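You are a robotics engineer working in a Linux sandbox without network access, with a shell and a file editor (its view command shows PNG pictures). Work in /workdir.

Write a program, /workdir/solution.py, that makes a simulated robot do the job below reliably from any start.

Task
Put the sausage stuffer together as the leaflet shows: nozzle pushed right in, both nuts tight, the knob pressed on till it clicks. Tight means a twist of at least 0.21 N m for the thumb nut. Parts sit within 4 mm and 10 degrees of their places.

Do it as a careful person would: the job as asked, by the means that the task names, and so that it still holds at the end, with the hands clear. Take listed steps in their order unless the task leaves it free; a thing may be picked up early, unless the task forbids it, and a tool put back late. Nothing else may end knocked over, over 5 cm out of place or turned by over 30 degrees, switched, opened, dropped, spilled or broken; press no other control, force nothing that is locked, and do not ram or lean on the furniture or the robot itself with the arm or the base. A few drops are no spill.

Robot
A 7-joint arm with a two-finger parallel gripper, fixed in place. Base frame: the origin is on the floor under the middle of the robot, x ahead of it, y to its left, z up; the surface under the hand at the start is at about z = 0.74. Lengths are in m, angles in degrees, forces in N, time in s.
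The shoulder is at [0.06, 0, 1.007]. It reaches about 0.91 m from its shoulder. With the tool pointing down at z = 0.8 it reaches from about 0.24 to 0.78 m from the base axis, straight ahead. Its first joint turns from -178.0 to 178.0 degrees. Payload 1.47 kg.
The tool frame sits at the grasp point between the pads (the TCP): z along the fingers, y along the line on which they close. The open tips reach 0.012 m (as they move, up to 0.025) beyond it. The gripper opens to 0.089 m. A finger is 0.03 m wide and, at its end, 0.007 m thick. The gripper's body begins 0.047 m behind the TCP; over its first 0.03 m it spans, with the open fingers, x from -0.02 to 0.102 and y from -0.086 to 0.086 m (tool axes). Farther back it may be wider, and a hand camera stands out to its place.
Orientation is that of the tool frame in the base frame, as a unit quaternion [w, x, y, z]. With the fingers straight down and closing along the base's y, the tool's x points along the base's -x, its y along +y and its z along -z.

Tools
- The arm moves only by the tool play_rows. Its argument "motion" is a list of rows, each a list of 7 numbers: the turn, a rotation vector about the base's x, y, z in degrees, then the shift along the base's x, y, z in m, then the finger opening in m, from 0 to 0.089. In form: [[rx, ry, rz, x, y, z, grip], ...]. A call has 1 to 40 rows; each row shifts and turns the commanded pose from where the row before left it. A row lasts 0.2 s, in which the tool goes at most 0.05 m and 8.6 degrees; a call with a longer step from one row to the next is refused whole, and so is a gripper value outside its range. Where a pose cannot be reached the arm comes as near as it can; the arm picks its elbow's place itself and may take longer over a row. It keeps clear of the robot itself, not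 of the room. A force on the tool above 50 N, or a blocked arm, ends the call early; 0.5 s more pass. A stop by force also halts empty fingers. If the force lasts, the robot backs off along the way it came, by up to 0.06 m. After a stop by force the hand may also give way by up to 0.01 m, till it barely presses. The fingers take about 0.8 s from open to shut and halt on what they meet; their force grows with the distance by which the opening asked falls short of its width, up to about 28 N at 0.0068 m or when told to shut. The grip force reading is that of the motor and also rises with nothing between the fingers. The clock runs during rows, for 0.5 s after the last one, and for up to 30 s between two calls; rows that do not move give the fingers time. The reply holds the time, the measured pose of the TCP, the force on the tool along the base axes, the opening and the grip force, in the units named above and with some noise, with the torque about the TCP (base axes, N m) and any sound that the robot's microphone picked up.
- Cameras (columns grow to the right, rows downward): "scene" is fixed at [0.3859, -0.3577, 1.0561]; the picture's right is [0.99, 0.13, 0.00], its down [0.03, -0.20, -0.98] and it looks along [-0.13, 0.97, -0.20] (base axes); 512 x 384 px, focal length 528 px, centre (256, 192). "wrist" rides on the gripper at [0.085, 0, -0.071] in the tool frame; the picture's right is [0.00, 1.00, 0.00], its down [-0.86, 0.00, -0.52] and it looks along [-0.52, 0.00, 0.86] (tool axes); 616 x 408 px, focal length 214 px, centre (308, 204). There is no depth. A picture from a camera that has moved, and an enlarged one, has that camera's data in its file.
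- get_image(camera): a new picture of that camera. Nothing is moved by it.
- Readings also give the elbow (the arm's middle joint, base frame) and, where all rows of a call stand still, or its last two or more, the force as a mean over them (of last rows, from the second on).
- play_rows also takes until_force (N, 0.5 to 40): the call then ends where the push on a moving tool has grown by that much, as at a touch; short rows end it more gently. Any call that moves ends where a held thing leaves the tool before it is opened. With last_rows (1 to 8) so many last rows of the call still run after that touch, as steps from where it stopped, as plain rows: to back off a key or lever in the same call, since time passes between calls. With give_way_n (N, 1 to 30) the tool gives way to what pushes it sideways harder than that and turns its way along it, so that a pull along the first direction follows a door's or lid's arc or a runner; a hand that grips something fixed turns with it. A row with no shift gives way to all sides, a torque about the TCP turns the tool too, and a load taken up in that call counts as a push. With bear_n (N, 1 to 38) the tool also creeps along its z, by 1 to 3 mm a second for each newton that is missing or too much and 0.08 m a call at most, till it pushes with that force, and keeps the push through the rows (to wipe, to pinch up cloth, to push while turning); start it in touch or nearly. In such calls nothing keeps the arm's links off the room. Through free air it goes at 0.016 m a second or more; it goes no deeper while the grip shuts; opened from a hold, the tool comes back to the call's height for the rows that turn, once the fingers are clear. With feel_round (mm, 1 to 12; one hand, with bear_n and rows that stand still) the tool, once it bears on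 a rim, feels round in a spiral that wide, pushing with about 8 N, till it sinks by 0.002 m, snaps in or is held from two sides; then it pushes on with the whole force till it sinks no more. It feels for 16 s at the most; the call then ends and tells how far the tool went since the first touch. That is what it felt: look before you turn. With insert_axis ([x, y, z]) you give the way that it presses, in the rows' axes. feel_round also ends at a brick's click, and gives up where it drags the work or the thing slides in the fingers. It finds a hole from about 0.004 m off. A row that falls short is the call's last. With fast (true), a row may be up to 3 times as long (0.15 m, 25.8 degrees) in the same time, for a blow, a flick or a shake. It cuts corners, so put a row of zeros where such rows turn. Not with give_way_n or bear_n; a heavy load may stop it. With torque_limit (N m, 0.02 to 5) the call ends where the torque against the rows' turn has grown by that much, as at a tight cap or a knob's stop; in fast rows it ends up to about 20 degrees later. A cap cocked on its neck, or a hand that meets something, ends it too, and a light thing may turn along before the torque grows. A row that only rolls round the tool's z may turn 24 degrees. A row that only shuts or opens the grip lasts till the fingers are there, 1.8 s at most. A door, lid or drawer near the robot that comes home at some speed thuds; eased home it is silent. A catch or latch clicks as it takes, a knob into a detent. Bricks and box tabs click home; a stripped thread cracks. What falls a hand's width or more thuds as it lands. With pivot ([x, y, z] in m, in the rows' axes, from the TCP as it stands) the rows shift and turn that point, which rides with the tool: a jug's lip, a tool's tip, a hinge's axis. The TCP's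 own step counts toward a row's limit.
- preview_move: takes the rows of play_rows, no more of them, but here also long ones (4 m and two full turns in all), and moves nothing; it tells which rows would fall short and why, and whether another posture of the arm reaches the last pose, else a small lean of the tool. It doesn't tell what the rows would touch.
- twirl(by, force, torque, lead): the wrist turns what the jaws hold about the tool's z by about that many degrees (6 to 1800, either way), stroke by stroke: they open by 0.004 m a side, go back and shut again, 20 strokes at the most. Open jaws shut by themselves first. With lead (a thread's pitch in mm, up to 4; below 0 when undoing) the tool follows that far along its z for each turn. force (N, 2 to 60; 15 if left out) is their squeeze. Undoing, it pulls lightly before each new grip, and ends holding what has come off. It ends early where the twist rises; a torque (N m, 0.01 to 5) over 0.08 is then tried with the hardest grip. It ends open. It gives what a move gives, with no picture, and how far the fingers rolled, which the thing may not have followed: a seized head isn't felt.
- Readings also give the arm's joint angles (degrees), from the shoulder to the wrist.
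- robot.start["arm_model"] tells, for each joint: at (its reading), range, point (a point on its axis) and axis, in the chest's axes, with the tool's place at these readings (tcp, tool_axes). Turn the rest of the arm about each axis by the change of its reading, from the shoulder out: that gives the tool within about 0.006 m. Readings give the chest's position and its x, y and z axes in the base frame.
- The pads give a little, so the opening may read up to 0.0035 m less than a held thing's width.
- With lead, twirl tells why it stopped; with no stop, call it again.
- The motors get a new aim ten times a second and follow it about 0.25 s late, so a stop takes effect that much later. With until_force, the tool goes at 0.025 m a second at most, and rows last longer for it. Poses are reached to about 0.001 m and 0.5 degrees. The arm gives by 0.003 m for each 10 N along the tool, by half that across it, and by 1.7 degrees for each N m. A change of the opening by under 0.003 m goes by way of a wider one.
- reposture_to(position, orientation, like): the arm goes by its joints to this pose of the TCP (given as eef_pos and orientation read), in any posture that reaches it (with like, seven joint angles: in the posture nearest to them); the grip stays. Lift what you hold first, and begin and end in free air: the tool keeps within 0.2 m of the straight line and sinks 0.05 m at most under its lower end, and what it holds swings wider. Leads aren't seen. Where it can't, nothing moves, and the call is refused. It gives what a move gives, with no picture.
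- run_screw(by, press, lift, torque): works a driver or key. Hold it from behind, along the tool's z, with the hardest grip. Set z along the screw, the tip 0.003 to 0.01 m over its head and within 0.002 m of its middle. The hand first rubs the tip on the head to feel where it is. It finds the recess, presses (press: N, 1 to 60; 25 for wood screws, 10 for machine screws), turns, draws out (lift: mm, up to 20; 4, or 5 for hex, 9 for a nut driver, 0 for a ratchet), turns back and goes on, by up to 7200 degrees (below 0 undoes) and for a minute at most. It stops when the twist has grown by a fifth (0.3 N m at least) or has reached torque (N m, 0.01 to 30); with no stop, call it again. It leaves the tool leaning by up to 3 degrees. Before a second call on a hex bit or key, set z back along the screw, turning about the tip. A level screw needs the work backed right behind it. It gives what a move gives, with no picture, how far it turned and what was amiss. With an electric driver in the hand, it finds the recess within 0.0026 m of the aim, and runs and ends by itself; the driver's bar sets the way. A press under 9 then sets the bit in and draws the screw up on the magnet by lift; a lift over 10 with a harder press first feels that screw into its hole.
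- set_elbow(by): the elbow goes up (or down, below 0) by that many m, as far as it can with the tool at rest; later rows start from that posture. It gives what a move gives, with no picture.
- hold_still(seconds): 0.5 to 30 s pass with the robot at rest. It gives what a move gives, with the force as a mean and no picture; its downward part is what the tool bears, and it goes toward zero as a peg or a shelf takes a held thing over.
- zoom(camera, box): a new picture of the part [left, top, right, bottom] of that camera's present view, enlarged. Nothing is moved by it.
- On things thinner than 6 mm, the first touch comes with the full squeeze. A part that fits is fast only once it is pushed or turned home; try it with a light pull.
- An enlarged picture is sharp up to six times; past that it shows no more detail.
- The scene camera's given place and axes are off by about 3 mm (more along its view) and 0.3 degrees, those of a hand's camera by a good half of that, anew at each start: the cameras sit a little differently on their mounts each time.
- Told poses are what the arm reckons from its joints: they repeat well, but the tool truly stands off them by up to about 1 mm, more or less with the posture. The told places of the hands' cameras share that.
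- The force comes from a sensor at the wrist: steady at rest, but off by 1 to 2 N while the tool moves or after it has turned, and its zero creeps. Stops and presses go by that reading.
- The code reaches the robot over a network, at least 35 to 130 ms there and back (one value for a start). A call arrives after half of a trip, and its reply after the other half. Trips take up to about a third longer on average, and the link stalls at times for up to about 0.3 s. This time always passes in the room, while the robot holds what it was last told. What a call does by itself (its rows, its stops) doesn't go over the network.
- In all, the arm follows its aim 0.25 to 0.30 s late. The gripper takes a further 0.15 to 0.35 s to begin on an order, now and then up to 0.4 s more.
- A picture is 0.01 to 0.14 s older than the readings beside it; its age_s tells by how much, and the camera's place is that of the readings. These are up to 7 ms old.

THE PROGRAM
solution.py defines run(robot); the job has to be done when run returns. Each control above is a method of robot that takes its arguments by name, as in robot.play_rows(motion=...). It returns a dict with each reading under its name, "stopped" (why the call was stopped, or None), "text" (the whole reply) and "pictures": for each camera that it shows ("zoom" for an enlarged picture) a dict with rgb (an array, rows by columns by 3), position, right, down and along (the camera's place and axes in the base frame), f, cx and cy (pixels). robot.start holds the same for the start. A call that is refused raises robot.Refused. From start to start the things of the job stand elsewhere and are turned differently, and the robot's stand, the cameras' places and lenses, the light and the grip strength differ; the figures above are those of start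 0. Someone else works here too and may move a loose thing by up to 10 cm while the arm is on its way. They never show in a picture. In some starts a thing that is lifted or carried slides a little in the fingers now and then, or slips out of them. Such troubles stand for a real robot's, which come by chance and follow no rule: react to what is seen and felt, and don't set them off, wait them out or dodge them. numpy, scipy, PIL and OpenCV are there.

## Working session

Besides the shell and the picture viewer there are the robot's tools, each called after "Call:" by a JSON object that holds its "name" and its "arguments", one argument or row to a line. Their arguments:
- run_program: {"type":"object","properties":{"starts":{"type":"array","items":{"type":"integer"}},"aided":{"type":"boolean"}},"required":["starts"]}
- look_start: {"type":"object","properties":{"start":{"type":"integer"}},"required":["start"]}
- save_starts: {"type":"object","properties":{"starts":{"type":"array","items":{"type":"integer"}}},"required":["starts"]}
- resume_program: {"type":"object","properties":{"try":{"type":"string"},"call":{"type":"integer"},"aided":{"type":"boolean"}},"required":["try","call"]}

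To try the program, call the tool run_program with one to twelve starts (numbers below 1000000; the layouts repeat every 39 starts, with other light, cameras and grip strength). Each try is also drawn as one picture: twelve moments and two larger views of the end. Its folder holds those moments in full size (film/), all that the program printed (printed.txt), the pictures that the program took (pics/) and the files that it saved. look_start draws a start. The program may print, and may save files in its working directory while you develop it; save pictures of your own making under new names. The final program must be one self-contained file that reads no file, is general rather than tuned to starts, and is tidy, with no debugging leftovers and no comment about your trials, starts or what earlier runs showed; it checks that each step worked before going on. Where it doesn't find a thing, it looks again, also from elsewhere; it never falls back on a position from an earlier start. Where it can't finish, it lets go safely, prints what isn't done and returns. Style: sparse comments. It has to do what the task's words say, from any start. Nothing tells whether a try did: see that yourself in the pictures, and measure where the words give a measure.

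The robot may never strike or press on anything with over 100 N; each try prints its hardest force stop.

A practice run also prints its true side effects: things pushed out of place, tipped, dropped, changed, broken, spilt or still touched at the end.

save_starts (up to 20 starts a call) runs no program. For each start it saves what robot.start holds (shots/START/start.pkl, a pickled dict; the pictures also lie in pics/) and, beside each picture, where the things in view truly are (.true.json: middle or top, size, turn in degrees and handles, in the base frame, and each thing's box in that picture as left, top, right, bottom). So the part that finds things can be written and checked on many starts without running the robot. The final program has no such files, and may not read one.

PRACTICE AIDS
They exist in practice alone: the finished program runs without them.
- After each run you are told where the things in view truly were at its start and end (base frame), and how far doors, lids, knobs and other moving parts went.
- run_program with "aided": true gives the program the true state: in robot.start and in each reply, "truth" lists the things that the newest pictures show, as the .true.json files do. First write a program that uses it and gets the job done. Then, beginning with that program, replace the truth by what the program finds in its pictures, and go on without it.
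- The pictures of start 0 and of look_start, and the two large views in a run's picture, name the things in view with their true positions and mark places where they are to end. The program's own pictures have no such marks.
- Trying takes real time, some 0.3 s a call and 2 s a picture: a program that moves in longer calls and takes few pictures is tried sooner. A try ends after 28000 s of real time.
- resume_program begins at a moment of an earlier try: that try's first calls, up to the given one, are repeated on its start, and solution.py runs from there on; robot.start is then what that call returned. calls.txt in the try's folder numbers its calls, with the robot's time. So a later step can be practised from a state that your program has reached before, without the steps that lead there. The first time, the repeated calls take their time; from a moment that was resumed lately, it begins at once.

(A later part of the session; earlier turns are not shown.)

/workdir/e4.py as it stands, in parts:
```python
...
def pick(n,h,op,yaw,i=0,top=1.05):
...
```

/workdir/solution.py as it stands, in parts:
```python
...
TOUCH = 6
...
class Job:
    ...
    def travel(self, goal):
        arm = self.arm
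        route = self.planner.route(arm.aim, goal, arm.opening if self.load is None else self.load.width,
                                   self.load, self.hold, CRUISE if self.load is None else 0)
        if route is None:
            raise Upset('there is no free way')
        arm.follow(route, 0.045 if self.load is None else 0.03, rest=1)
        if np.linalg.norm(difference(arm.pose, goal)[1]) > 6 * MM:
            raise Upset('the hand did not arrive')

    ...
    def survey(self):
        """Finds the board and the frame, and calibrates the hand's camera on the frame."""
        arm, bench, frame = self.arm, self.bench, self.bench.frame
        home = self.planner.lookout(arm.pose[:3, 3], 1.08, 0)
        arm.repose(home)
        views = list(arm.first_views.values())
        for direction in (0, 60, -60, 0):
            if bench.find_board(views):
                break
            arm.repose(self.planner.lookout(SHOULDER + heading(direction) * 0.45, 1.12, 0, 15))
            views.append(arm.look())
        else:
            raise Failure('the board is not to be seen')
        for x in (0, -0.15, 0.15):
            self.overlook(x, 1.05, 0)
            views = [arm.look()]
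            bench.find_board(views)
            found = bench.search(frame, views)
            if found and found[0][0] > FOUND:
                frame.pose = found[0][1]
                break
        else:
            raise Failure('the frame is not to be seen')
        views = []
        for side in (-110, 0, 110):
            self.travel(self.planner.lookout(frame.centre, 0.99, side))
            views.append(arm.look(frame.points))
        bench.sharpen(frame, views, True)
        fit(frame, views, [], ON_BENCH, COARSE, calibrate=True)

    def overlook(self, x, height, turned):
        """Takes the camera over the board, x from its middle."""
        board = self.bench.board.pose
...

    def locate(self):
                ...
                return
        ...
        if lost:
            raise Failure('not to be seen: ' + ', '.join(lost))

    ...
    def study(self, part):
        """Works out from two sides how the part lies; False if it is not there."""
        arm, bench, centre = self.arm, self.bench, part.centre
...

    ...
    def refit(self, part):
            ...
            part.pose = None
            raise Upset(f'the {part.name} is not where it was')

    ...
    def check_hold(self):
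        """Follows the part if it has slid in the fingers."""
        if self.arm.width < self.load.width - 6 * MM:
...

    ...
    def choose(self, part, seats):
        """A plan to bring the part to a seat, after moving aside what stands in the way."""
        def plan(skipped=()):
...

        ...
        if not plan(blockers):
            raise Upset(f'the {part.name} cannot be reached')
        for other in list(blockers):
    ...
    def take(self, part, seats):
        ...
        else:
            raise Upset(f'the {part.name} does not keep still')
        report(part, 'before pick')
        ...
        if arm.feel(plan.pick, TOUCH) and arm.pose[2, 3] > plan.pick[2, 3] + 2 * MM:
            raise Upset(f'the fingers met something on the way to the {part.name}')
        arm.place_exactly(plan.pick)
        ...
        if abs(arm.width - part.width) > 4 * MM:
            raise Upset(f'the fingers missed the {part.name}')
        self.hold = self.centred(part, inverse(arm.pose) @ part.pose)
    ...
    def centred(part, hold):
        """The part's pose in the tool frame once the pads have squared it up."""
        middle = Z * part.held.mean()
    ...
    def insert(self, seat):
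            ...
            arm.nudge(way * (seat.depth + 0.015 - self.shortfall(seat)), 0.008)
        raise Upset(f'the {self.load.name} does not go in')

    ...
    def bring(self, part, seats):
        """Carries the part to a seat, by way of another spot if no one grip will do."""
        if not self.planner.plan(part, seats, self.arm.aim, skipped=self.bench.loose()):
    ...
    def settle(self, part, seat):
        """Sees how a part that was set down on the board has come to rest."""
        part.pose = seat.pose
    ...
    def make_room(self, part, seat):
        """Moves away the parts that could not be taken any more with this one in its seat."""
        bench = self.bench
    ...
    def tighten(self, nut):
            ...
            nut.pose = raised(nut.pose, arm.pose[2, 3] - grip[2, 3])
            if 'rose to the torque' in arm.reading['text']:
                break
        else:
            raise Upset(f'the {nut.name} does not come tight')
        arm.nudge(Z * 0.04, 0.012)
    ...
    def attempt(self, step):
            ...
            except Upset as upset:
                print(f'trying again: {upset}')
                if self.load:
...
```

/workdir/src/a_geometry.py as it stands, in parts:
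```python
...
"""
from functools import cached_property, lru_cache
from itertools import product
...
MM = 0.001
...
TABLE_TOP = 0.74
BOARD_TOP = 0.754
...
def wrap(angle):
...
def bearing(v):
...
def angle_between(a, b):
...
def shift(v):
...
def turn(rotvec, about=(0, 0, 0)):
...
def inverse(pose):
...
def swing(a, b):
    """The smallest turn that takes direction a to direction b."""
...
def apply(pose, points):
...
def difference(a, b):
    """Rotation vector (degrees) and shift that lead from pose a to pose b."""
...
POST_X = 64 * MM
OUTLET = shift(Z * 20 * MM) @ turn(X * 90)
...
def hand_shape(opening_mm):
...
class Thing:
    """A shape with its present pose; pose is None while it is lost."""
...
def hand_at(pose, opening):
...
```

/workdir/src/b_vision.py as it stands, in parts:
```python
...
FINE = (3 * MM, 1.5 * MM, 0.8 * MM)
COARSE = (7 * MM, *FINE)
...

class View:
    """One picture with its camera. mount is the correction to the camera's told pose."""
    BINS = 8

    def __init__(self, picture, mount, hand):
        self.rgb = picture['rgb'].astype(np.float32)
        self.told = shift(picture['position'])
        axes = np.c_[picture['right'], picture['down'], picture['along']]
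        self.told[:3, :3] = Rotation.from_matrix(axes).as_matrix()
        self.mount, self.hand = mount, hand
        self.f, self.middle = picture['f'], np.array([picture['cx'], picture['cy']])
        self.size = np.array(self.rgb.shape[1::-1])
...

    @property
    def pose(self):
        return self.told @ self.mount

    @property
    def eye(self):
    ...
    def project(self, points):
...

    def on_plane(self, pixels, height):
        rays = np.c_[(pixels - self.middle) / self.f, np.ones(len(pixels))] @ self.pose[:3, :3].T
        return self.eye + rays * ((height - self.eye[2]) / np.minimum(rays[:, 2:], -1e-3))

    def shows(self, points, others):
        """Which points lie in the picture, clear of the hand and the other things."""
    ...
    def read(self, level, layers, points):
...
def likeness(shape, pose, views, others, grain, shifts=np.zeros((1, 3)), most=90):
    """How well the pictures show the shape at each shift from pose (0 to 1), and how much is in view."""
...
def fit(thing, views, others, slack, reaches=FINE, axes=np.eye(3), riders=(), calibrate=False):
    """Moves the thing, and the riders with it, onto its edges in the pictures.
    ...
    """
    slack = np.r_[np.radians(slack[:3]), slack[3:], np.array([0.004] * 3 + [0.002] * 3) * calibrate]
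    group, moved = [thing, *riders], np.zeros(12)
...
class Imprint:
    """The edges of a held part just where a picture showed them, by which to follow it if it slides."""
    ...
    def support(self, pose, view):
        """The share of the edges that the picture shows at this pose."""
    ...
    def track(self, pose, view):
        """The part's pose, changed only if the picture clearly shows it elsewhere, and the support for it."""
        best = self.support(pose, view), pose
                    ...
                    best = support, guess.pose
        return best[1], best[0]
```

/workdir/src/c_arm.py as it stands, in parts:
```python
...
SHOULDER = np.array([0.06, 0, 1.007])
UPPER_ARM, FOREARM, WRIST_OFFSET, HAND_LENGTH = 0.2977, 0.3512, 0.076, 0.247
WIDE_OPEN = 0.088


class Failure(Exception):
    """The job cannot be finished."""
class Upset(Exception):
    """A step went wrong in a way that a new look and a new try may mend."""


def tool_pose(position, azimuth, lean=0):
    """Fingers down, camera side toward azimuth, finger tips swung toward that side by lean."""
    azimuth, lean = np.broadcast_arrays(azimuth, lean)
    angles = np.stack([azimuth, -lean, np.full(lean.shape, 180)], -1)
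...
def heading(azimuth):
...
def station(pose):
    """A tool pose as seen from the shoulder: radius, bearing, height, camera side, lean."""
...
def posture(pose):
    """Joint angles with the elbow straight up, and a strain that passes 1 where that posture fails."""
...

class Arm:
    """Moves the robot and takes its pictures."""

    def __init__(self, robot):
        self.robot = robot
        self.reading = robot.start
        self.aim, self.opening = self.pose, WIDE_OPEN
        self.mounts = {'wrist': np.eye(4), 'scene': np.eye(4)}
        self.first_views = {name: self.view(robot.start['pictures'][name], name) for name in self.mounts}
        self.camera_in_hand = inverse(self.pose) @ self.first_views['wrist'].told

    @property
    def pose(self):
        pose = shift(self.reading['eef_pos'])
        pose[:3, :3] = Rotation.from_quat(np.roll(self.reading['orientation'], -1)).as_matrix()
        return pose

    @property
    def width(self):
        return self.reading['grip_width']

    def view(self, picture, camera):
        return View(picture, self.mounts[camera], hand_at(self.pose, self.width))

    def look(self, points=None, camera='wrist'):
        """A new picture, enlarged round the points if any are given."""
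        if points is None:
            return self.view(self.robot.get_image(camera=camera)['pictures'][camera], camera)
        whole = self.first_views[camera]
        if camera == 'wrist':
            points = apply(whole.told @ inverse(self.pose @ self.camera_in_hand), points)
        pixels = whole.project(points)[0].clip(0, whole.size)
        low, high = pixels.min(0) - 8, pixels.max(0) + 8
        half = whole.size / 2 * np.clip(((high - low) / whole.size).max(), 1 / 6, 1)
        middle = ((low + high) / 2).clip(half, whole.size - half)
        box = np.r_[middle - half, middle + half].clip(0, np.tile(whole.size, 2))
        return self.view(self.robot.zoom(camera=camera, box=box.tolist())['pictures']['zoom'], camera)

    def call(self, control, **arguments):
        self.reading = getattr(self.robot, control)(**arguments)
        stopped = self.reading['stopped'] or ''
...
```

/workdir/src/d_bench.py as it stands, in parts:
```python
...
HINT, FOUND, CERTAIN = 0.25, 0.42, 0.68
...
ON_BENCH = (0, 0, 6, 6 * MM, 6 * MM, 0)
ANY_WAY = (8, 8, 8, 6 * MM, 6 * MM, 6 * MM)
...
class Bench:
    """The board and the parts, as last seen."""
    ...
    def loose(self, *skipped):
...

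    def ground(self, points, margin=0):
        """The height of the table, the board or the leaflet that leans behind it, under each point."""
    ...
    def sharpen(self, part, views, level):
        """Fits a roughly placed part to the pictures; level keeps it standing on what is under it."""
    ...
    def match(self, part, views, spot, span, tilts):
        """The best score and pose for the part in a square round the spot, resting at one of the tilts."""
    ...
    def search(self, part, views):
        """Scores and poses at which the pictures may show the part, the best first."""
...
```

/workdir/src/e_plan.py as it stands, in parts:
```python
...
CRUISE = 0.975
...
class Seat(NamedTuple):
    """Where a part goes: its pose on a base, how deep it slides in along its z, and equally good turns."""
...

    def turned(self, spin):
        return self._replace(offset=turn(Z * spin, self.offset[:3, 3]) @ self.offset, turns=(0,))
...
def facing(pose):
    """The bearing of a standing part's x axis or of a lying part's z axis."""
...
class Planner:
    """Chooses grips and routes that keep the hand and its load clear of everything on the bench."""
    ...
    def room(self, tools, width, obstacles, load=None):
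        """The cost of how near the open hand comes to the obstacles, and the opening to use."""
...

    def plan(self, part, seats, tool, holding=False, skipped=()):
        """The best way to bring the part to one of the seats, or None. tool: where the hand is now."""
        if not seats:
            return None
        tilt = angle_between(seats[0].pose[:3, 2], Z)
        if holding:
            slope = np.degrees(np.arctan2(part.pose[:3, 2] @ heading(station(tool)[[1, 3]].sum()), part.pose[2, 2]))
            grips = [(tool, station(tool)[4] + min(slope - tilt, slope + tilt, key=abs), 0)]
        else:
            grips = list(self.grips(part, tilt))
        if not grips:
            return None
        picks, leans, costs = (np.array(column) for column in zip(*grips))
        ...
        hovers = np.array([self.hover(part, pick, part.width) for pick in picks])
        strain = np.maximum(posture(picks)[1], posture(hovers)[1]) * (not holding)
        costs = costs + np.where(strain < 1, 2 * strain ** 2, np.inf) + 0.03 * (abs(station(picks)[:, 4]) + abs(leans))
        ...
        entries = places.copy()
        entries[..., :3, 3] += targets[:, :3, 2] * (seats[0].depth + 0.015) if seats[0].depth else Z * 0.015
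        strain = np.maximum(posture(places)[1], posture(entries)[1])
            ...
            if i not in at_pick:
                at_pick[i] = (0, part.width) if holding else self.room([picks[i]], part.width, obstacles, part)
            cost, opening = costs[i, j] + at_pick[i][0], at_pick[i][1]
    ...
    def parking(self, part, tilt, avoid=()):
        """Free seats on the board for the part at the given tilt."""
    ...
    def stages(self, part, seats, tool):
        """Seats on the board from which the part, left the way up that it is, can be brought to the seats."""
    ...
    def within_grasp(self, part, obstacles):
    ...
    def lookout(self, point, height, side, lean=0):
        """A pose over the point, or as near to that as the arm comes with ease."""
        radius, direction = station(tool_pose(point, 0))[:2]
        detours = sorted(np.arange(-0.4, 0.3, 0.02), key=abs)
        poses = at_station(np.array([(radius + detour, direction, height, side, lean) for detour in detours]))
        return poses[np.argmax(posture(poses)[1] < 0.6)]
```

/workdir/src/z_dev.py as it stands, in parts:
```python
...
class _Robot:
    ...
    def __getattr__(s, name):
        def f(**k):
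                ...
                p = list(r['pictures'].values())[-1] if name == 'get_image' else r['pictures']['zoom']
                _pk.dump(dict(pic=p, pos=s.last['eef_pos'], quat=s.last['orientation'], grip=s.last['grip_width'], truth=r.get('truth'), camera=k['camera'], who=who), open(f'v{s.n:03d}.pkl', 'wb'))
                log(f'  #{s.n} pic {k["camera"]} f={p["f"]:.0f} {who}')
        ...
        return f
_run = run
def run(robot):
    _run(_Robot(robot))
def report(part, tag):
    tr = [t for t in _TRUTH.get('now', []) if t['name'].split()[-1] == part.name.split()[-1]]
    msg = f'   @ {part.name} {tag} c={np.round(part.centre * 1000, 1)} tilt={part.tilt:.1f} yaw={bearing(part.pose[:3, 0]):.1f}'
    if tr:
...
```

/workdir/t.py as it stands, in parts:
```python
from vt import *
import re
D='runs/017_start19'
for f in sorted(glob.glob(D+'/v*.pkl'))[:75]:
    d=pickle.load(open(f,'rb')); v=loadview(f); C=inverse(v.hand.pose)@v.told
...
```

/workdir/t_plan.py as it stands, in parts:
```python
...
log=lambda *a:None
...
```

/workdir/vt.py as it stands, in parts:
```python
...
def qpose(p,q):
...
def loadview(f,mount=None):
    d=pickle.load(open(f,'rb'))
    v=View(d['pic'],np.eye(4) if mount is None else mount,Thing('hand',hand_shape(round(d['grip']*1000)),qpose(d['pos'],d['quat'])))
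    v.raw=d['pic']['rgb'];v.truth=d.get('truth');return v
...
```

View /workdir/tmp/m.png

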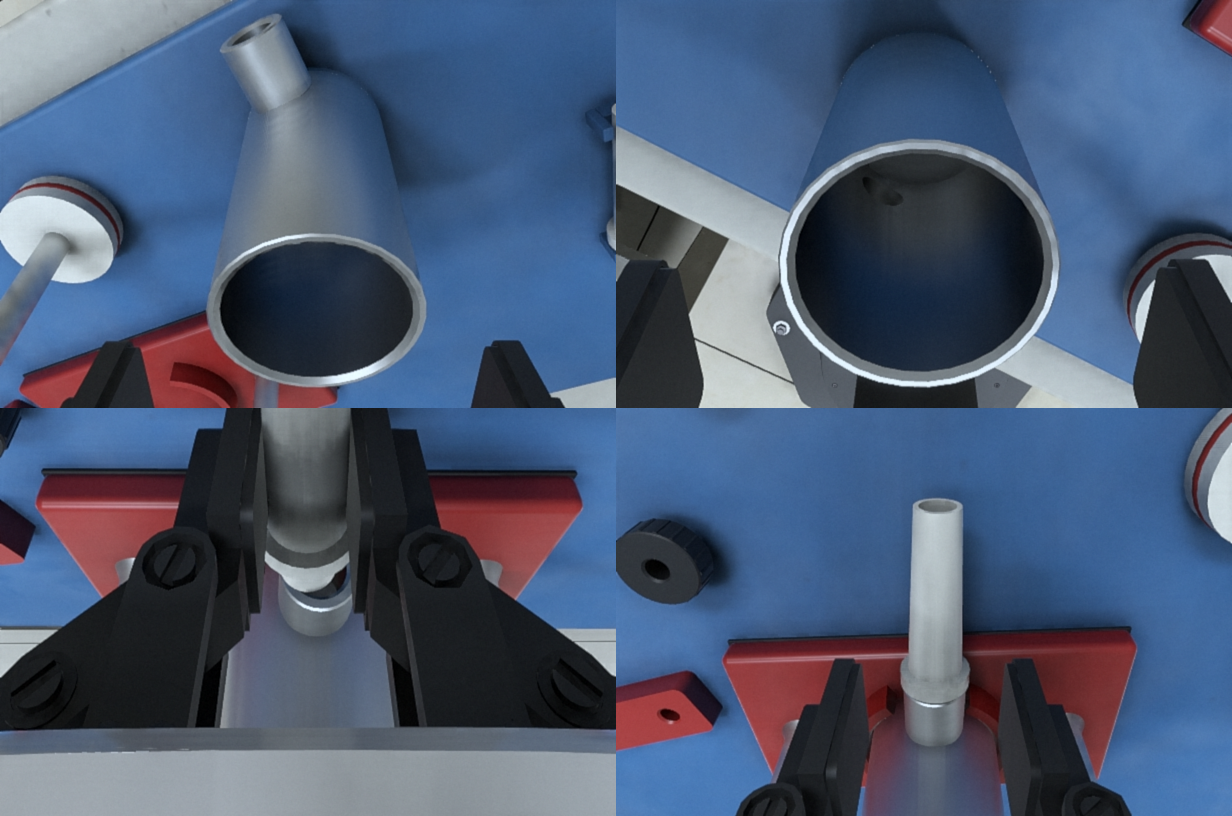

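```bash
cd /workdir; cp -r src tmp/src_017
python3 - <<'EOF'
import re
def sub(f,a,b):
    s=open(f).read(); assert s.count(a)==1,(f,a,s.count(a)); open(f,'w').write(s.replace(a,b))
f='src/b_vision.py'
sub(f,'''class View:
    """One picture with its camera. mount is the correction to the camera's told pose."""
    BINS = 8

    def __init__(self, picture, mount, hand):
        self.rgb = picture['rgb'].astype(np.float32)
        self.told = shift(picture['position'])
        axes = np.c_[picture['right'], picture['down'], picture['along']]
        self.told[:3, :3] = Rotation.from_matrix(axes).as_matrix()
        self.mount, self.hand = mount, hand
''','''def camera_pose(picture):
    pose = shift(picture['position'])
    pose[:3, :3] = Rotation.from_matrix(np.c_[picture['right'], picture['down'], picture['along']]).as_matrix()
    return pose


class View:
    """One picture with its camera. mount is the camera's pose in the tool frame."""
    BINS = 8

    def __init__(self, picture, mount, hand):
        self.rgb = picture['rgb'].astype(np.float32)
        self.mount, self.hand = mount, hand
''')
sub(f,'return self.told @ self.mount','return self.hand.pose @ self.mount')
sub(f,'np.array([0.004] * 3 + [0.002] * 3) * calibrate','np.array([0.005] * 3 + [0.003] * 3) * calibrate')
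sub(f,'''
    def on_plane(self, pixels, height):
        rays = np.c_[(pixels - self.middle) / self.f, np.ones(len(pixels))] @ self.pose[:3, :3].T
        return self.eye + rays * ((height - self.eye[2]) / np.minimum(rays[:, 2:], -1e-3))
''','')

f='src/c_arm.py'
s=open(f).read()
s=s[:s.index('class Arm:')]+'''class Arm:
    """Moves the robot and takes its pictures."""

    def __init__(self, robot):
        self.robot, self.reading = robot, robot.start
        self.aim, self.opening = self.pose, WIDE_OPEN
        self.clicked = False
        self.wrist_view, self.scene_view = (
            View(picture, inverse(self.pose) @ camera_pose(picture), self.hand)
            for picture in (robot.start['pictures']['wrist'], robot.start['pictures']['scene']))

    @property
    def pose(self):
        pose = shift(self.reading['eef_pos'])
        pose[:3, :3] = Rotation.from_quat(np.roll(self.reading['orientation'], -1)).as_matrix()
        return pose

    @property
    def width(self):
        return self.reading['grip_width']

    @property
    def hand(self):
        return hand_at(self.pose, self.width)

    def look(self, points=None, margin=0):
        """A new picture from the hand, enlarged round the points if any are given."""
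        whole = self.wrist_view
        if points is None:
            return View(self.robot.get_image(camera='wrist')['pictures']['wrist'], whole.mount, self.hand)
        points = np.reshape(points, (-1, 1, 3)) + margin * np.r_[np.eye(3), -np.eye(3)]
        pixels = whole.project(apply(whole.hand.pose @ inverse(self.pose), points))[0].clip(0, whole.size)
        low, high = pixels.min((0, 1)) - 8, pixels.max((0, 1)) + 8
        half = whole.size / 2 * np.clip(((high - low) / whole.size).max(), 1 / 6, 1)
        middle = ((low + high) / 2).clip(half, whole.size - half)
        box = np.r_[middle - half, middle + half].clip(0, np.tile(whole.size, 2))
        return View(self.robot.zoom(camera='wrist', box=box.tolist())['pictures']['zoom'], whole.mount, self.hand)

    def call(self, control, **arguments):
        """Runs one of the robot's controls; True if it was cut short."""
        self.reading = getattr(self.robot, control)(**arguments)
        stopped, text = self.reading['stopped'] or '', self.reading['text']
        cut_short = bool(stopped) or 'out of reach' in text
        self.clicked |= bool(re.search('heard:.*(snap|click)', text))
        if cut_short or control != 'play_rows' or 'bear_n' in arguments:
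            self.aim = self.pose
        if 'left the tool' in stopped:
            raise Slip('the part slipped out of the fingers')
        if 'passed its limit' in stopped or 'blocked' in stopped:
            raise Upset(stopped)
        return cut_short

    def play(self, steps, **options):
        """Plays steps (turn and shift); True if they were cut short."""
        rows = [[*map(float, step), float(self.opening)] for step in steps]
        return any(self.call('play_rows', motion=rows[i:i + 40], **options) for i in range(0, len(rows), 40))

    def follow(self, poses, stride=0.035, rest=0, **options):
        steps = []
        for pose in poses:
            spin, slide = difference(self.aim, pose)
            count = int(max(np.linalg.norm(slide) / stride, np.linalg.norm(spin) / 8.3)) + 1
            steps += [np.r_[spin, slide] / count] * count
            self.aim = pose
        return self.play(steps + [np.zeros(6)] * rest, **options)

    def nudge(self, by, stride=0.012):
        self.follow([shift(by) @ self.aim], stride, rest=1)

    def place_exactly(self, pose):
        self.follow([pose], 0.015, rest=1)
        slide = difference(self.pose, pose)[1]
        if 0.8 * MM < np.linalg.norm(slide) < 5 * MM:
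            self.play([np.r_[0, 0, 0, 0.7 * slide], np.zeros(6)])

    def feel(self, by, force=TOUCH, stride=0.004):
        """Shifts the tool until it meets something; True if it did."""
        return self.follow([shift(by) @ self.aim], stride, until_force=force)

    def grip(self, opening):
        self.opening = min(opening, WIDE_OPEN)
        self.play([np.zeros(6)])

    def unwind(self, position, side):
        """Rolls the upright tool round to that camera side, the way that the last joint allows."""
        azimuth = bearing(self.aim[:3, 1]) + 90
        by_joint = self.reading['joint angles'][6] + side
        roll = by_joint + wrap(bearing(position - SHOULDER) + side - azimuth - by_joint)
        self.follow(tool_pose(position, azimuth + roll * np.linspace(0, 1, int(abs(roll) / 8) + 2)), rest=1)

    def repose(self, pose):
        """Goes to pose by the joints, ending with the elbow up."""
        quaternion = np.roll(Rotation.from_matrix(pose[:3, :3]).as_quat(), 1)
        self.call('reposture_to', position=pose[:3, 3].tolist(), orientation=quaternion.tolist(),
                  like=posture(pose)[0].tolist())
'''
s=s.replace('WIDE_OPEN = 0.088\n','WIDE_OPEN = 0.088\nTOUCH = 6\n')
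s=s.replace('''may mend."""
''','''may mend."""


class Slip(Upset):
    """The part is not in the fingers."""
''')
open(f,'w').write(s)
sub('src/a_geometry.py','from functools import','import re\nfrom functools import')

f='src/e_plan.py'
sub(f,'def plan(self, part, seats, tool, holding=False, skipped=()):','def plan(self, part, seats, tool, skipped=()):')
sub(f,'''        if not seats:
            return None
        tilt = angle_between(seats[0].pose[:3, 2], Z)
        if holding:
            slope = np.degrees(np.arctan2(part.pose[:3, 2] @ heading(station(tool)[[1, 3]].sum()), part.pose[2, 2]))
            grips = [(tool, station(tool)[4] + min(slope - tilt, slope + tilt, key=abs), 0)]
        else:
            grips = list(self.grips(part, tilt))
        if not grips:
''','''        grips = seats and list(self.grips(part, angle_between(seats[0].pose[:3, 2], Z)))
        if not grips:
''')
sub(f,'posture(hovers)[1]) * (not holding)','posture(hovers)[1])')
sub(f,'(0, part.width) if holding else self.room','self.room')
sub(f,'''        radius, direction = station(tool_pose(point, 0))[:2]
''','''        radius, direction = station(tool_pose(point, 0))[:2]
        height = max([height] + [thing.points[:, 2].max() + 0.045 for thing in self.bench.others()])
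''')
sub('src/d_bench.py','''    def ground(self''','''    def built(self):
        return [part for part in self.parts if part.seat]

    def ground(self''')
sub('vt.py',"v=View(d['pic'],np.eye(4) if mount is None else mount,Thing('hand',hand_shape(round(d['grip']*1000)),qpose(d['pos'],d['quat'])))",
 "T=qpose(d['pos'],d['quat']); mount=mount if mount is not None else d['mount'] if 'mount' in d else inverse(T)@camera_pose(d['pic'])\n    v=View(d['pic'],mount,hand_at(T,d['grip']))")
EOF
cat > src/f_job.py <<'EOF'


# ---------------------------------------------------------------- the job

TIGHTENING = 0.3
THREAD_PITCH = 1.25
TWIRL_SIDE = 120


class Job:
    def __init__(self, robot):
        self.arm, self.bench = Arm(robot), Bench()
        self.planner = Planner(self.bench)
        self.load = None        # the part in the fingers
        self.hold = None        # its pose in the tool frame
        self.imprint = None     # how it looked when it was gripped
        self.frame_lost = True

    # ------------------------------------------------------------ moving

    def travel(self, goal):
        arm, load = self.arm, self.load
        route = self.planner.route(arm.aim, goal, load.width if load else arm.opening, load, self.hold,
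                                   0 if load else CRUISE)
        if route is None:
            raise Upset('there is no free way')
        arm.follow(route, 0.03 if load else 0.045, rest=1)
        if np.linalg.norm(difference(arm.pose, goal)[1]) > 6 * MM:
            raise Upset('the hand did not arrive')

    def withdraw(self):
        """Sets down what the fingers still hold, opens them a little and goes straight up."""
        arm, load = self.arm, self.load
        self.load = None
        with suppress(Upset):
            if load:
                load.pose = None
                if abs(arm.width - load.width) < 4 * MM:
                    arm.feel(Z * (TABLE_TOP - (arm.pose @ self.hold)[2, 3]))
        with suppress(Upset):
            if arm.opening < arm.width + 2 * MM:
                arm.grip(max(arm.width, load.width if load else 0) + 0.012)
            arm.nudge(Z * max(CRUISE + 0.03 - arm.aim[2, 3], 0), 0.02)

    # ------------------------------------------------------------ looking

    def views_round(self, points, margin, sides):
        """Pictures of the points from above, with the camera on each of these sides."""
        arm, views = self.arm, []
        for side in sorted(sides, reverse=bool(station(arm.aim)[3] > 0)):
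            self.travel(self.planner.lookout(np.reshape(points, (-1, 3)).mean(0), CRUISE, side))
            if arm.opening < WIDE_OPEN:
                arm.grip(WIDE_OPEN)
            views.append(arm.look(points, margin))
        return views

    def overlook(self, x, height, turned):
        """Takes the camera over the board, x from its middle."""
        board = self.bench.board.pose
        spot = apply(board, np.array([x, -0.04, 0]))
        side = wrap(bearing(board[:3, 1]) - bearing(spot - SHOULDER))
        self.travel(self.planner.lookout(spot, height, np.clip(side + turned, -130, 130), 15))

    def find_board(self):
        arm = self.arm
        arm.repose(self.planner.lookout(arm.pose[:3, 3], 1.08, 0))
        views = [arm.wrist_view, arm.scene_view]
        for direction in (0, 60, -60):
            if self.bench.find_board(views):
                return
            arm.repose(self.planner.lookout(SHOULDER + heading(direction) * 0.45, 1.12, 0, 15))
            views.append(arm.look())
        if not self.bench.find_board(views):
            raise Failure('the board is not to be seen')

    def find_frame(self):
        """Finds the frame and, while it is bare, calibrates the hand's camera on it."""
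        bench, frame = self.bench, self.bench.frame
        for part in (frame, *bench.built()):
            part.pose = None
        for x in (0, -0.15, 0.15):
            self.overlook(x, 1.05, 0)
            views = [self.arm.look()]
            bench.find_board(views)
            found = bench.search(frame, views)
            if found and found[0][0] > FOUND:
                break
        else:
            raise Failure('the frame is not to be seen')
        frame.pose = found[0][1]
        views = self.views_round(frame.points, 0, (-110, 0, 110))
        bench.sharpen(frame, views, True)
        fit(frame, views, [], ON_BENCH, COARSE, calibrate=not bench.built())
        for part in bench.built():
            part.pose = part.seat.pose
        self.frame_lost = bench.score(frame, views)[0] < FOUND
        report(frame, f'found {bench.score(frame, views)[0]:.2f} mount {np.round(views[0].mount[:3, 3] * 1000, 1)}')
        if self.frame_lost:
            raise Upset('the frame is not where it was')

    def locate(self, wary):
        """Searches the bench, from more and more sides, for whatever is lost."""
        arm, bench = self.arm, self.bench
        if bench.board.pose is None:
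            self.find_board()
        if self.frame_lost:
            self.find_frame()
        for height, turned, stops in ((1.05, 0, (0.25, 0, -0.25)), (1.0, 70, (-0.3, -0.1, 0.1, 0.3)),
                                      (1.0, -70, (0.3, 0.1, -0.1, -0.3))):
            if all(part.pose is not None for part in bench.parts):
                return
            views = []
            for x in stops:
                self.overlook(x, height, turned)
                corners = [(x + dx, dy, dz) for dx in (-0.22, 0.22) for dy in (-0.19, 0.16) for dz in (0, 0.08)]
                views.append(arm.look(apply(bench.board.pose, np.array(corners))))
            fit(bench.board, views, bench.others(), (0, 0, 1, 0.01, 0.01, 0), COARSE)
            for part in bench.parts:
                if part.pose is None:
                    self.identify(part, views, wary or part is bench.barrel)
            if bench.cradle.pose is None and bench.nozzle.pose is not None:
                nozzle = bench.nozzle.pose
                bench.cradle.pose = shift(nozzle[:3, 3]) @ turn(Z * (facing(nozzle) + 90)) @ turn(X * 90)
        lost = [part.name for part in bench.parts if part.pose is None]
        if lost:
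            raise Failure('not to be seen: ' + ', '.join(lost))

    def identify(self, part, views, wary):
        for score, pose in self.bench.search(part, views)[:4]:
            part.pose, part.views = pose, []
            report(part, f'candidate {score:.2f}')
            as_usual = abs(part.tilt - part.tilts[0]) < 5 and self.bench.ground(part.points).min() == BOARD_TOP
            if as_usual and score > 0.55 and not wary or self.study(part):
                return

    def study(self, part):
        """Works out from two sides how the part lies; False if it is not there."""
        centre = part.centre
        part.views = self.views_round(centre, part.radius + 0.02, (-80, 80))
        score, part.pose = self.bench.match(part, part.views, centre, 8 * part.grain, (*part.tilts, 68, 112))
        report(part, f'studied {score:.2f}')
        if score < FOUND:
            part.pose = None
        return part.pose is not None

    def refit(self, part):
        """Corrects a loose part's pose by a close picture."""
        bench, before = self.bench, part.pose
        view = self.arm.look(part.points, 4 * MM)
        fit(part, [view] if part.level else [*part.views, view], bench.others(part),
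            ON_BENCH if part.level else ANY_WAY, COARSE)
        moved = np.linalg.norm(part.centre - apply(before, part.middle))
        report(part, f'refit {bench.score(part, [view])[0]:.2f} moved {moved * 1000:.1f}')
        if bench.score(part, [view])[0] < np.interp(moved / MM, (2, 6, 8), (HINT, FOUND, 1)) and not self.study(part):
            raise Upset(f'the {part.name} is not where it was')

    def check_surroundings(self, part):
        """Makes sure that the things round the part still stand where they were seen."""
        bench, view = self.bench, self.arm.look()
        for other in (bench.frame, *bench.loose(part)):
            score, share = bench.score(other, [view], grain=4 * MM)
            if np.linalg.norm(other.centre - part.centre) < 0.25 and share > 0.6 and score < HINT:
                log('   missing', other.name, round(score, 2), round(share, 2))
                self.frame_lost = other is bench.frame
                if self.frame_lost or not self.study(other):
                    raise Upset(f'the {other.name} is not where it was')

    def refit_assembly(self, views):
        """Corrects the pose of all that is built so far."""
        bench, frame = self.bench, self.bench.frame
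        fit(frame, views, bench.others(), (0, 0, 2, 3 * MM, 3 * MM, 0), riders=bench.built())
        score, share = bench.score(frame, views)
        report(frame, f'assembly {score:.2f} {share:.2f}')
        if share > 0.4 and score < HINT:
            self.frame_lost = True
            raise Upset('the frame is not where it was')

    def look_at_load(self):
        self.load.pose = self.arm.pose @ self.hold
        return self.arm.look(self.load.points, 0.012)

    def check_hold(self):
        """Follows the part if it has slid in the fingers."""
        arm, load = self.arm, self.load
        if arm.width < load.width - 6 * MM:
            raise Slip(f'the {load.name} is out of the fingers')
        view = self.look_at_load()
        load.pose = self.imprint.track(load.pose, view)
        log('   hold', load.name, round(self.imprint.support(load.pose, view), 2), *[np.round(v * k, 1) for v, k in zip(difference(self.hold, inverse(arm.pose) @ load.pose), (1, 1000))])
        report(load, 'held')
        self.hold = inverse(arm.pose) @ load.pose

    # ------------------------------------------------------------ handling

    def choose(self, part, seats):
        """A plan to bring the part to a seat, after moving aside what stands in the way."""
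        def plan(skipped=()):
            return self.planner.plan(part, seats, self.arm.aim, skipped)

        chosen = plan()
        blockers = sorted(self.bench.loose(part), key=lambda other: -np.linalg.norm(other.centre - part.centre))
        if not chosen and plan(blockers):
            for other in list(blockers):
                if plan([blocker for blocker in blockers if blocker is not other]):
                    blockers.remove(other)
            for other in blockers:
                self.park(other, [part])
            chosen = plan()
        if not chosen:
            part.pose = None
            raise Upset(f'the {part.name} cannot be reached')
        return chosen

    def take(self, part, seats):
        """Grips the part in a way that suits one of the seats, and returns that seat."""
        arm, planner = self.arm, self.planner
        plan = self.choose(part, seats)
        for approach in range(4):
            self.travel(planner.hover(part, plan.pick, plan.opening))
            if arm.opening < plan.opening:
                arm.grip(plan.opening)
            self.refit(part)
            if approach == 0:
                self.check_surroundings(part)
            plan = self.choose(part, seats)
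            hover = planner.hover(part, plan.pick, plan.opening)
            spin, slide = difference(arm.aim, hover)
            if np.linalg.norm(slide) < 0.01 and np.linalg.norm(spin) < 8:
                break
        else:
            raise Upset(f'the {part.name} does not keep still')
        arm.opening = plan.opening
        arm.follow([hover], 0.015, rest=2)
        if arm.feel(difference(hover, plan.pick)[1]) and arm.pose[2, 3] > plan.pick[2, 3] + 2 * MM:
            part.pose = None
            raise Upset(f'the fingers met something on the way to the {part.name}')
        arm.grip(0)
        if abs(arm.width - part.width) > 4 * MM:
            part.pose = None
            raise Upset(f'the fingers missed the {part.name}')
        self.load, self.hold, part.views = part, self.centred(part, inverse(arm.pose) @ part.pose), []
        self.imprint = Imprint(part, self.look_at_load())
        report(part, f'gripped, {len(self.imprint.rows)} edges')
        return plan.seat

    @staticmethod
    def centred(part, hold):
        """The part's pose in the tool frame once the pads have squared it up."""
        middle = Z * part.held.mean()
        for axis in (2, 0)[:1 + part.oblong]:
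            squared = swing(hold[:3, axis], hold[:3, axis] * [1, 0, 1])
            hold = shift(apply(hold, middle)) @ squared @ shift(-apply(hold, middle)) @ hold
        return shift(-Y * apply(hold, middle)[1]) @ hold

    def entry(self, seat, gap):
        """The tool pose with the load that far before the seat's mouth."""
        return shift(seat.way * (seat.depth + gap)) @ seat.pose @ inverse(self.hold)

    def offset(self, seat):
        return difference(seat.pose, self.arm.pose @ self.hold)[1]

    def shortfall(self, seat):
        return self.offset(seat) @ seat.way

    def lift(self, seat):
        """Takes the load up a little or, if it is at the seat, back from there."""
        if np.linalg.norm(np.cross(self.offset(seat), seat.way)) > 8 * MM:
            self.arm.nudge(Z * 0.03, 0.008)
        elif self.arm.feel(seat.way * (seat.depth + 0.015 - self.shortfall(seat)), 2 * TOUCH):
            raise Upset(f'the {self.load.name} is stuck')

    def slide_in(self, seat):
        """Pushes the load toward its seat, feeling round for the way in wherever it catches."""
        arm, caught = self.arm, np.inf
        while True:
            arm.feel(-seat.way * (self.shortfall(seat) + 6 * MM), stride=0.002 if seat.way[2] > 0.9 else 0.001)
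            log('   short', self.load.name, round(self.shortfall(seat) * 1000, 1))
            if not seat.depth or not 2.5 * MM < self.shortfall(seat) < caught - 2 * MM:
                return
            caught = self.shortfall(seat)
            arm.play(np.zeros((2, 6)), bear_n=10, feel_round=3, insert_axis=(-seat.way).tolist())

    def insert(self, seat):
        """Brings the load to the seat and puts it in."""
        arm, bench = self.arm, self.bench
        self.travel(self.entry(seat, 0.015))
        for _ in range(3):
            self.check_hold()
            if seat.depth:
                views = [arm.look(apply(seat.pose, Z * seat.depth), max(self.load.radius, 0.05))]
                self.refit_assembly(views)
                fit(seat.base, views, bench.others(), (0, 0, 1, 0.5 * MM, 0.5 * MM, 0), FINE[1:])
                report(seat.base, 'as base')
            arm.place_exactly(self.entry(seat, 0.004))
            self.slide_in(seat)
            if self.shortfall(seat) > 2.5 * MM:
                self.check_hold()
            if self.shortfall(seat) < (3 * MM if seat.depth else 6 * MM):
                return
            self.lift(seat)
        raise Upset(f'the {self.load.name} does not go in')

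    def release(self):
        arm, part, others = self.arm, self.load, self.bench.others(self.load)
        part.pose, self.load = arm.pose @ self.hold, None
        arm.grip(self.planner.room([arm.pose], part.width, others)[1] or part.width + 0.01)
        top = max(thing.points[:, 2].max() for thing in (part, *others)
                  if np.linalg.norm((thing.centre - part.centre)[:2]) < 0.01)
        arm.nudge(Z * (top + 0.015 - arm.hand.points[:, 2].min()))

    def carry(self, part, seats):
        """Moves the part to one of the seats and returns that seat. If it cannot, it puts the part back."""
        seat, board = self.take(part, seats), self.bench.board
        origin = Seat(board, inverse(board.pose) @ part.pose)
        try:
            self.lift(seat)
            self.check_hold()
            self.insert(seat)
        except Slip:
            raise
        except Upset:
            self.lift(seat)
            self.insert(origin)
            raise
        self.release()
        return seat

    def bring(self, part, seats):
        """Carries the part to a seat, by way of another spot if no one grip will do."""
        if not self.planner.plan(part, seats, self.arm.aim, self.bench.loose()):
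            self.settle(part, self.carry(part, self.planner.stages(part, seats, self.arm.aim)))
        return self.carry(part, seats)

    def settle(self, part, seat):
        """Sees how a part that was set down on the board has come to rest."""
        part.pose = seat.pose
        if part.level and part is not self.bench.barrel:
            self.refit(part)
        elif not self.study(part):
            raise Upset(f'the {part.name} is not where it was put')

    def park(self, part, avoid=()):
        self.settle(part, self.carry(part, self.planner.parking(part, part.resting_tilt, avoid)))

    def make_room(self, part, seat):
        """Moves away the parts that could not be taken any more with this one in its seat."""
        bench = self.bench
        built = [*bench.others(*bench.loose()), Thing(part.name, part.shape, seat.pose)]
        for other in bench.loose(part):
            if np.linalg.norm(other.centre - bench.frame.centre) < 0.22 and not self.planner.within_grasp(other, built):
                self.park(other)

    # ------------------------------------------------------------ the steps

    def verify(self, part, seat):
        """Checks from two sides that the part sits in its seat, and counts it as built in."""
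        bench = self.bench
        views = part.views = self.views_round(part.points, 0.02, (-110, 110))
        self.refit_assembly(views)
        others, shifts = bench.others(part), np.outer(np.arange(-4 * MM, seat.depth + 4 * MM, MM), seat.way)
        scores, _ = likeness(part.shape, seat.pose, views, others, 1.5 * MM, shifts, 300)
        part.pose = shift(shifts[scores.argmax()]) @ seat.pose
        fit(part, views, others, ANY_WAY, COARSE)
        spin, slide = difference(seat.pose, part.pose)
        log('   verify', part.name, np.round(spin, 1), np.round(slide * 1000, 1), round(bench.score(part, views)[0], 2))
        report(part, 'verified')
        if bench.score(part, views)[0] < 0.8 * FOUND:
            part.pose = part.seat = None
            raise Upset(f'the {part.name} is not to be seen in its place')
        if slide @ seat.way > 2.5 * MM or angle_between(part.pose[:3, 2], seat.way) > 8 \
                or part is bench.barrel and abs(spin[2]) > 3.5:
            raise Upset(f'the {part.name} does not sit right')
        if part.level:
            part.pose = seat.pose
            fit(part, views, others, (0, 0, 4, 2 * MM, 2 * MM, 0))
            report(part, 'seated')
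        part.seat = seat

    def install(self, part, seat):
        self.make_room(part, seat)
        if part.tilts[0] == 0 and part.tilt > 10:
            self.settle(part, self.bring(part, self.planner.parking(part, 0)))
        self.verify(part, self.bring(part, [seat]))

    def screw_on(self, nut, x):
        arm, frame = self.arm, self.bench.frame
        if not nut.seat:
            self.install(nut, Seat(frame, shift([x, 0, 146 * MM]), 7 * MM))
        spot = apply(frame.pose, np.array([x, 0, 170 * MM]))
        self.travel(tool_pose(spot + Z * 0.035, bearing(spot - SHOULDER) + TWIRL_SIDE))
        arm.grip(nut.width + 0.014)
        if arm.feel(-Z * 0.035):
            raise Upset(f'the fingers met something on the way to the {nut.name}')
        for _ in range(6):
            arm.call('twirl', by=1800, force=15, torque=TIGHTENING, lead=THREAD_PITCH)
            tight = 'rose to the torque' in arm.reading['text']
            arm.unwind(np.r_[arm.pose[:2, 3], spot[2]], TWIRL_SIDE)
            if tight:
                break
        arm.nudge(Z * 0.04)
        arm.call('set_elbow', by=0.1)
        self.verify(nut, Seat(frame, shift([x, 0, 138 * MM]), 15 * MM))
        if not tight:
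            raise Upset(f'the {nut.name} does not come tight')

    def press_on(self, knob):
        arm = self.arm
        if not knob.seat:
            arm.clicked = False
            self.install(knob, Seat(self.bench.piston, shift(Z * 157 * MM), 10 * MM))
        for force in (15, 25, 35):
            if not arm.clicked:
                top = apply(knob.pose, Z * 34 * MM)
                self.travel(self.planner.lookout(top, top[2] + 0.045, 0))
                arm.grip(0)
                arm.feel(-Z * 0.04, force, 0.001)
                arm.nudge(Z * 0.03)
        if not arm.clicked:
            raise Failure('the knob does not click')

    def steps(self):
        bench = self.bench
        frame, barrel, piston = bench.frame, bench.barrel, bench.piston
        return [
            ('barrel in the frame', self.install, barrel, Seat(frame, shift(Z * 14 * MM), 14 * MM, (0,))),
            ('nozzle pushed in', self.install, bench.nozzle, Seat(barrel, OUTLET @ shift(Z * 33.5 * MM), 18 * MM, (0,))),
            ('piston in the barrel', self.install, piston, Seat(barrel, shift(Z * 4 * MM), 106 * MM)),
            ('crossbar on the posts', self.install, bench.crossbar, Seat(frame, shift(Z * 125 * MM), 60 * MM, (0, 180))),
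            ('first nut tight', self.screw_on, bench.nuts[0], POST_X),
            ('second nut tight', self.screw_on, bench.nuts[1], -POST_X),
            ('stop ring on the rod', self.install, bench.ring, Seat(piston, shift(Z * 120 * MM), 47 * MM)),
            ('knob clicked on', self.press_on, bench.knob),
        ]

    def attempt(self, step, *arguments):
        for tries in range(6):
            try:
                self.locate(wary=tries > 0)
                return step(*arguments)
            except Upset as upset:
                print(f'trying again: {upset}')
                self.withdraw()
        raise Failure('a step went wrong too often')


def run(robot):
    job = Job(robot)
    steps = job.steps()
    try:
        while steps:
            log('STEP', steps[0][0])
            job.attempt(*steps[0][1:])
            steps.pop(0)
        print('The stuffer is put together.')
    except (Failure, robot.Refused) as reason:
        print(f'Stopped: {reason}. Not done: ' + ', '.join(step[0] for step in steps))
    job.withdraw()
EOF
python3 - <<'EOF'
def sub(f,a,b):
    s=open(f).read(); assert s.count(a)==1,(f,a,s.count(a)); open(f,'w').write(s.replace(a,b))
sub('src/a_geometry.py','import re\n','import re\nfrom contextlib import suppress\n')
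sub('src/e_plan.py','''    def turned(self, spin):''','''    @property
    def way(self):
        return self.pose[:3, 2] if self.depth else Z

    def turned(self, spin):''')
sub('src/e_plan.py','''        entries[..., :3, 3] += targets[:, :3, 2] * (seats[0].depth + 0.015) if seats[0].depth else Z * 0.015''','''        entries[..., :3, 3] += seats[0].way * (seats[0].depth + 0.015)''')
sub('src/b_vision.py','''only if the picture clearly shows it elsewhere, and the support for it."""''','''only if the picture clearly shows it elsewhere."""''')
sub('src/b_vision.py','return best[1], best[0]','return best[1]')
sub('src/z_dev.py',"who=who), open(","who=who, mount=_JOB[0].arm.wrist_view.mount.copy()), open(")
sub('src/z_dev.py',"_run = run\n","""_JOB = []
_init = Job.__init__
def _init2(self, robot): _JOB.append(self); _init(self, robot)
Job.__init__ = _init2
_run = run
""")
sub('src/z_dev.py',"def report(part, tag):\n","def report(part, tag):\n    if part.pose is None: return log(f'   @ {part.name} {tag} none')\n")
EOF
cat > build.sh <<'EOF'
#!/bin/sh
# sh build.sh [dev] [extra.py]; without dev, the log(...) and report(...) lines are dropped
cd /workdir
if [ "$1" = dev ]; then cat src/[a-y]_*.py > solution.py; [ -n "$2" ] && cat "$2" >> solution.py; cat src/z_dev.py >> solution.py
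else cat src/[a-y]_*.py | grep -v '^ *\(log\|report\)(' > solution.py; fi
python3 -m py_compile solution.py && wc -l solution.py
EOF
sh build.sh dev; python3 -m pyflakes solution.py 2>&1 | head; cat t_plan.py | head -50
```

```text
1586 solution.py
python3.13: No module named pyflakes
from vt import *
import os
log=lambda *a:None
def truths(s):
    tr={}
    for f in glob.glob(f'shots/{s}/**/*.true.json',recursive=True):
        j=json.load(open(f))
        for t in (j if isinstance(j,list) else j.get('things',j)): tr[(t['name'],tuple(t['centre']))]=t
    for f in glob.glob(f'runs/016_start{s}/v*.pkl'):
        for t in pickle.load(open(f,'rb'))['truth'] or []: tr[(t['name'],tuple(t['centre']))]=t
    out=[]
    for t in tr.values():
        if not any(o['name']==t['name'] and np.linalg.norm(np.subtract(o['centre'],t['centre']))<0.01 for o in out): out.append(t)
    return out
def bench_of(s):
    b=Bench(); tr=truths(s)
    f=[t for t in tr if 'frame' in t['name']]
    if not f: return None
    b.frame.pose=from_truth(f[0]).pose
    b.board.pose=b.frame.pose@shift([0,-0.03,0])
    b.nozzle.pose=b.frame.pose@shift([-0.27,0,0.017])@turn(X*90); b.cradle.pose=b.nozzle.pose
    for p in b.parts[1:]:
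        c=[t for t in tr if t['name'].split()[-1]==p.name.split()[-1]]
        if c and p is not b.nozzle:
            t=c[0]; tr.remove(t); p.pose=from_truth(t).pose
            if t['tilt']>5:
                a=np.radians(t['tilt']); p.pose=shift(t['centre'])@swing(Z,-b.board.pose[:3,1]*np.sin(a)+Z*np.cos(a))@shift(-p.middle)
    return b
if __name__=='__main__':
  for s in map(int,sys.argv[1:]):
    b=bench_of(s)
    if b is None: print(s,'no frame'); continue
    pl=Planner(b); tool=pl.lookout(b.frame.centre,1.0,0); fr=b.frame
    seq=[(b.barrel,Seat(fr,shift(Z*.014),.014,(0,))),(b.nozzle,Seat(b.barrel,OUTLET@shift(Z*.0335),.018,(0,))),(b.piston,Seat(b.barrel,shift(Z*.004),.106)),(b.crossbar,Seat(fr,shift(Z*.125),.06,(0,180))),
      (b.nuts[0],Seat(fr,shift([POST_X,0,.146]),.007)),(b.nuts[1],Seat(fr,shift([-POST_X,0,.146]),.007)),(b.ring,Seat(b.piston,shift(Z*.12),.047)),(b.knob,Seat(b.piston,shift(Z*.157),.01))]
    out=[]
    for p,seat in seq:
        if p.pose is not None:
            t0=time.time()
            if p.tilts[0]==0 and p.tilt>10:
                plan=pl.plan(p,pl.parking(p,0),tool); out.append(f'{p.name} TIPPED '+('no' if not plan else f'{station(plan.pick)[[0,3,4]].round(2)}>{station(plan.place)[[0,3,4]].round(2)}'))
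            else:
                plan=pl.plan(p,[seat],tool); tag=''
                if not plan: plan=pl.plan(p,[seat],tool,skipped=b.loose(p)); tag='BLOCKED '
                f=lambda T:'%.2f/%.0f/%.0f'%tuple(station(T)[[0,3,4]])
                out.append(f'{p.name[-6:]} {tag}'+('NONE' if not plan else f'{f(plan.pick)}>{f(plan.place)} o{(plan.opening-p.width)*1000:.0f}')+f' {time.time()-t0:.0f}s')
                if plan: tool=plan.place
        p.pose=seat.pose; p.seat=seat
    print(s,' | '.join(out),flush=True)
```

```bash
cd /workdir; cat > ed.py <<'EOF'
def sub(f,a,b):
    f='/workdir/src/'+f; s=open(f).read(); assert s.count(a)==1,(f,a,s.count(a)); open(f,'w').write(s.replace(a,b))
EOF
python3 - <<'EOF'
from ed import sub
f='f_job.py'
sub(f,'''        arm, load = self.arm, self.load
        self.load = None
        with suppress(Upset):
            if load:
                load.pose = None
                if abs(arm.width - load.width) < 4 * MM:
                    arm.feel(Z * (TABLE_TOP - (arm.pose @ self.hold)[2, 3]))
        with suppress(Upset):
            if arm.opening < arm.width + 2 * MM:
                arm.grip(max(arm.width, load.width if load else 0) + 0.012)
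            arm.nudge(Z * max(CRUISE + 0.03 - arm.aim[2, 3], 0), 0.02)
''','''        arm = self.arm
        if self.load:
            self.load.pose = self.load = None
            with suppress(Upset):
                arm.feel(Z * (TABLE_TOP - arm.aim[2, 3]))
        with suppress(Upset):
            if arm.opening == 0 and arm.width > 3 * MM:
                arm.grip(arm.width + 0.012)
            arm.nudge(Z * max(CLEAR - arm.aim[2, 3], 0), 0.02)
''')
sub(f,'TIGHTENING = 0.3\n','CLEAR = 1.06\nTIGHTENING = 0.3\n')
sub(f,'''        except Slip:
            raise
        except Upset:
            self.lift(seat)
            self.insert(origin)
            raise
''','''        except Slip:
            part.pose = self.load = None
            raise
        except Upset:
            self.lift(seat)
            self.insert(origin)
            self.release()
            self.settle(part, origin)
            raise
''')
sub(f,'''            self.travel(planner.hover(part, plan.pick, plan.opening))
''','''            arm.opening = min(arm.opening, plan.opening)
            self.travel(planner.hover(part, plan.pick, plan.opening))
''')
sub(f,'''        self.travel(tool_pose(spot + Z * 0.035, bearing(spot - SHOULDER) + TWIRL_SIDE))
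        arm.grip(nut.width + 0.014)
''','''        arm.opening = nut.width + 0.014
        self.travel(tool_pose(spot + Z * 0.035, bearing(spot - SHOULDER) + TWIRL_SIDE))
''')
sub(f,'self.travel(self.planner.lookout(top, top[2] + 0.045, 0))','self.travel(tool_pose(top + Z * 0.045, bearing(top - SHOULDER)))')
EOF
sh build.sh dev
```

```text
1589 solution.py
```

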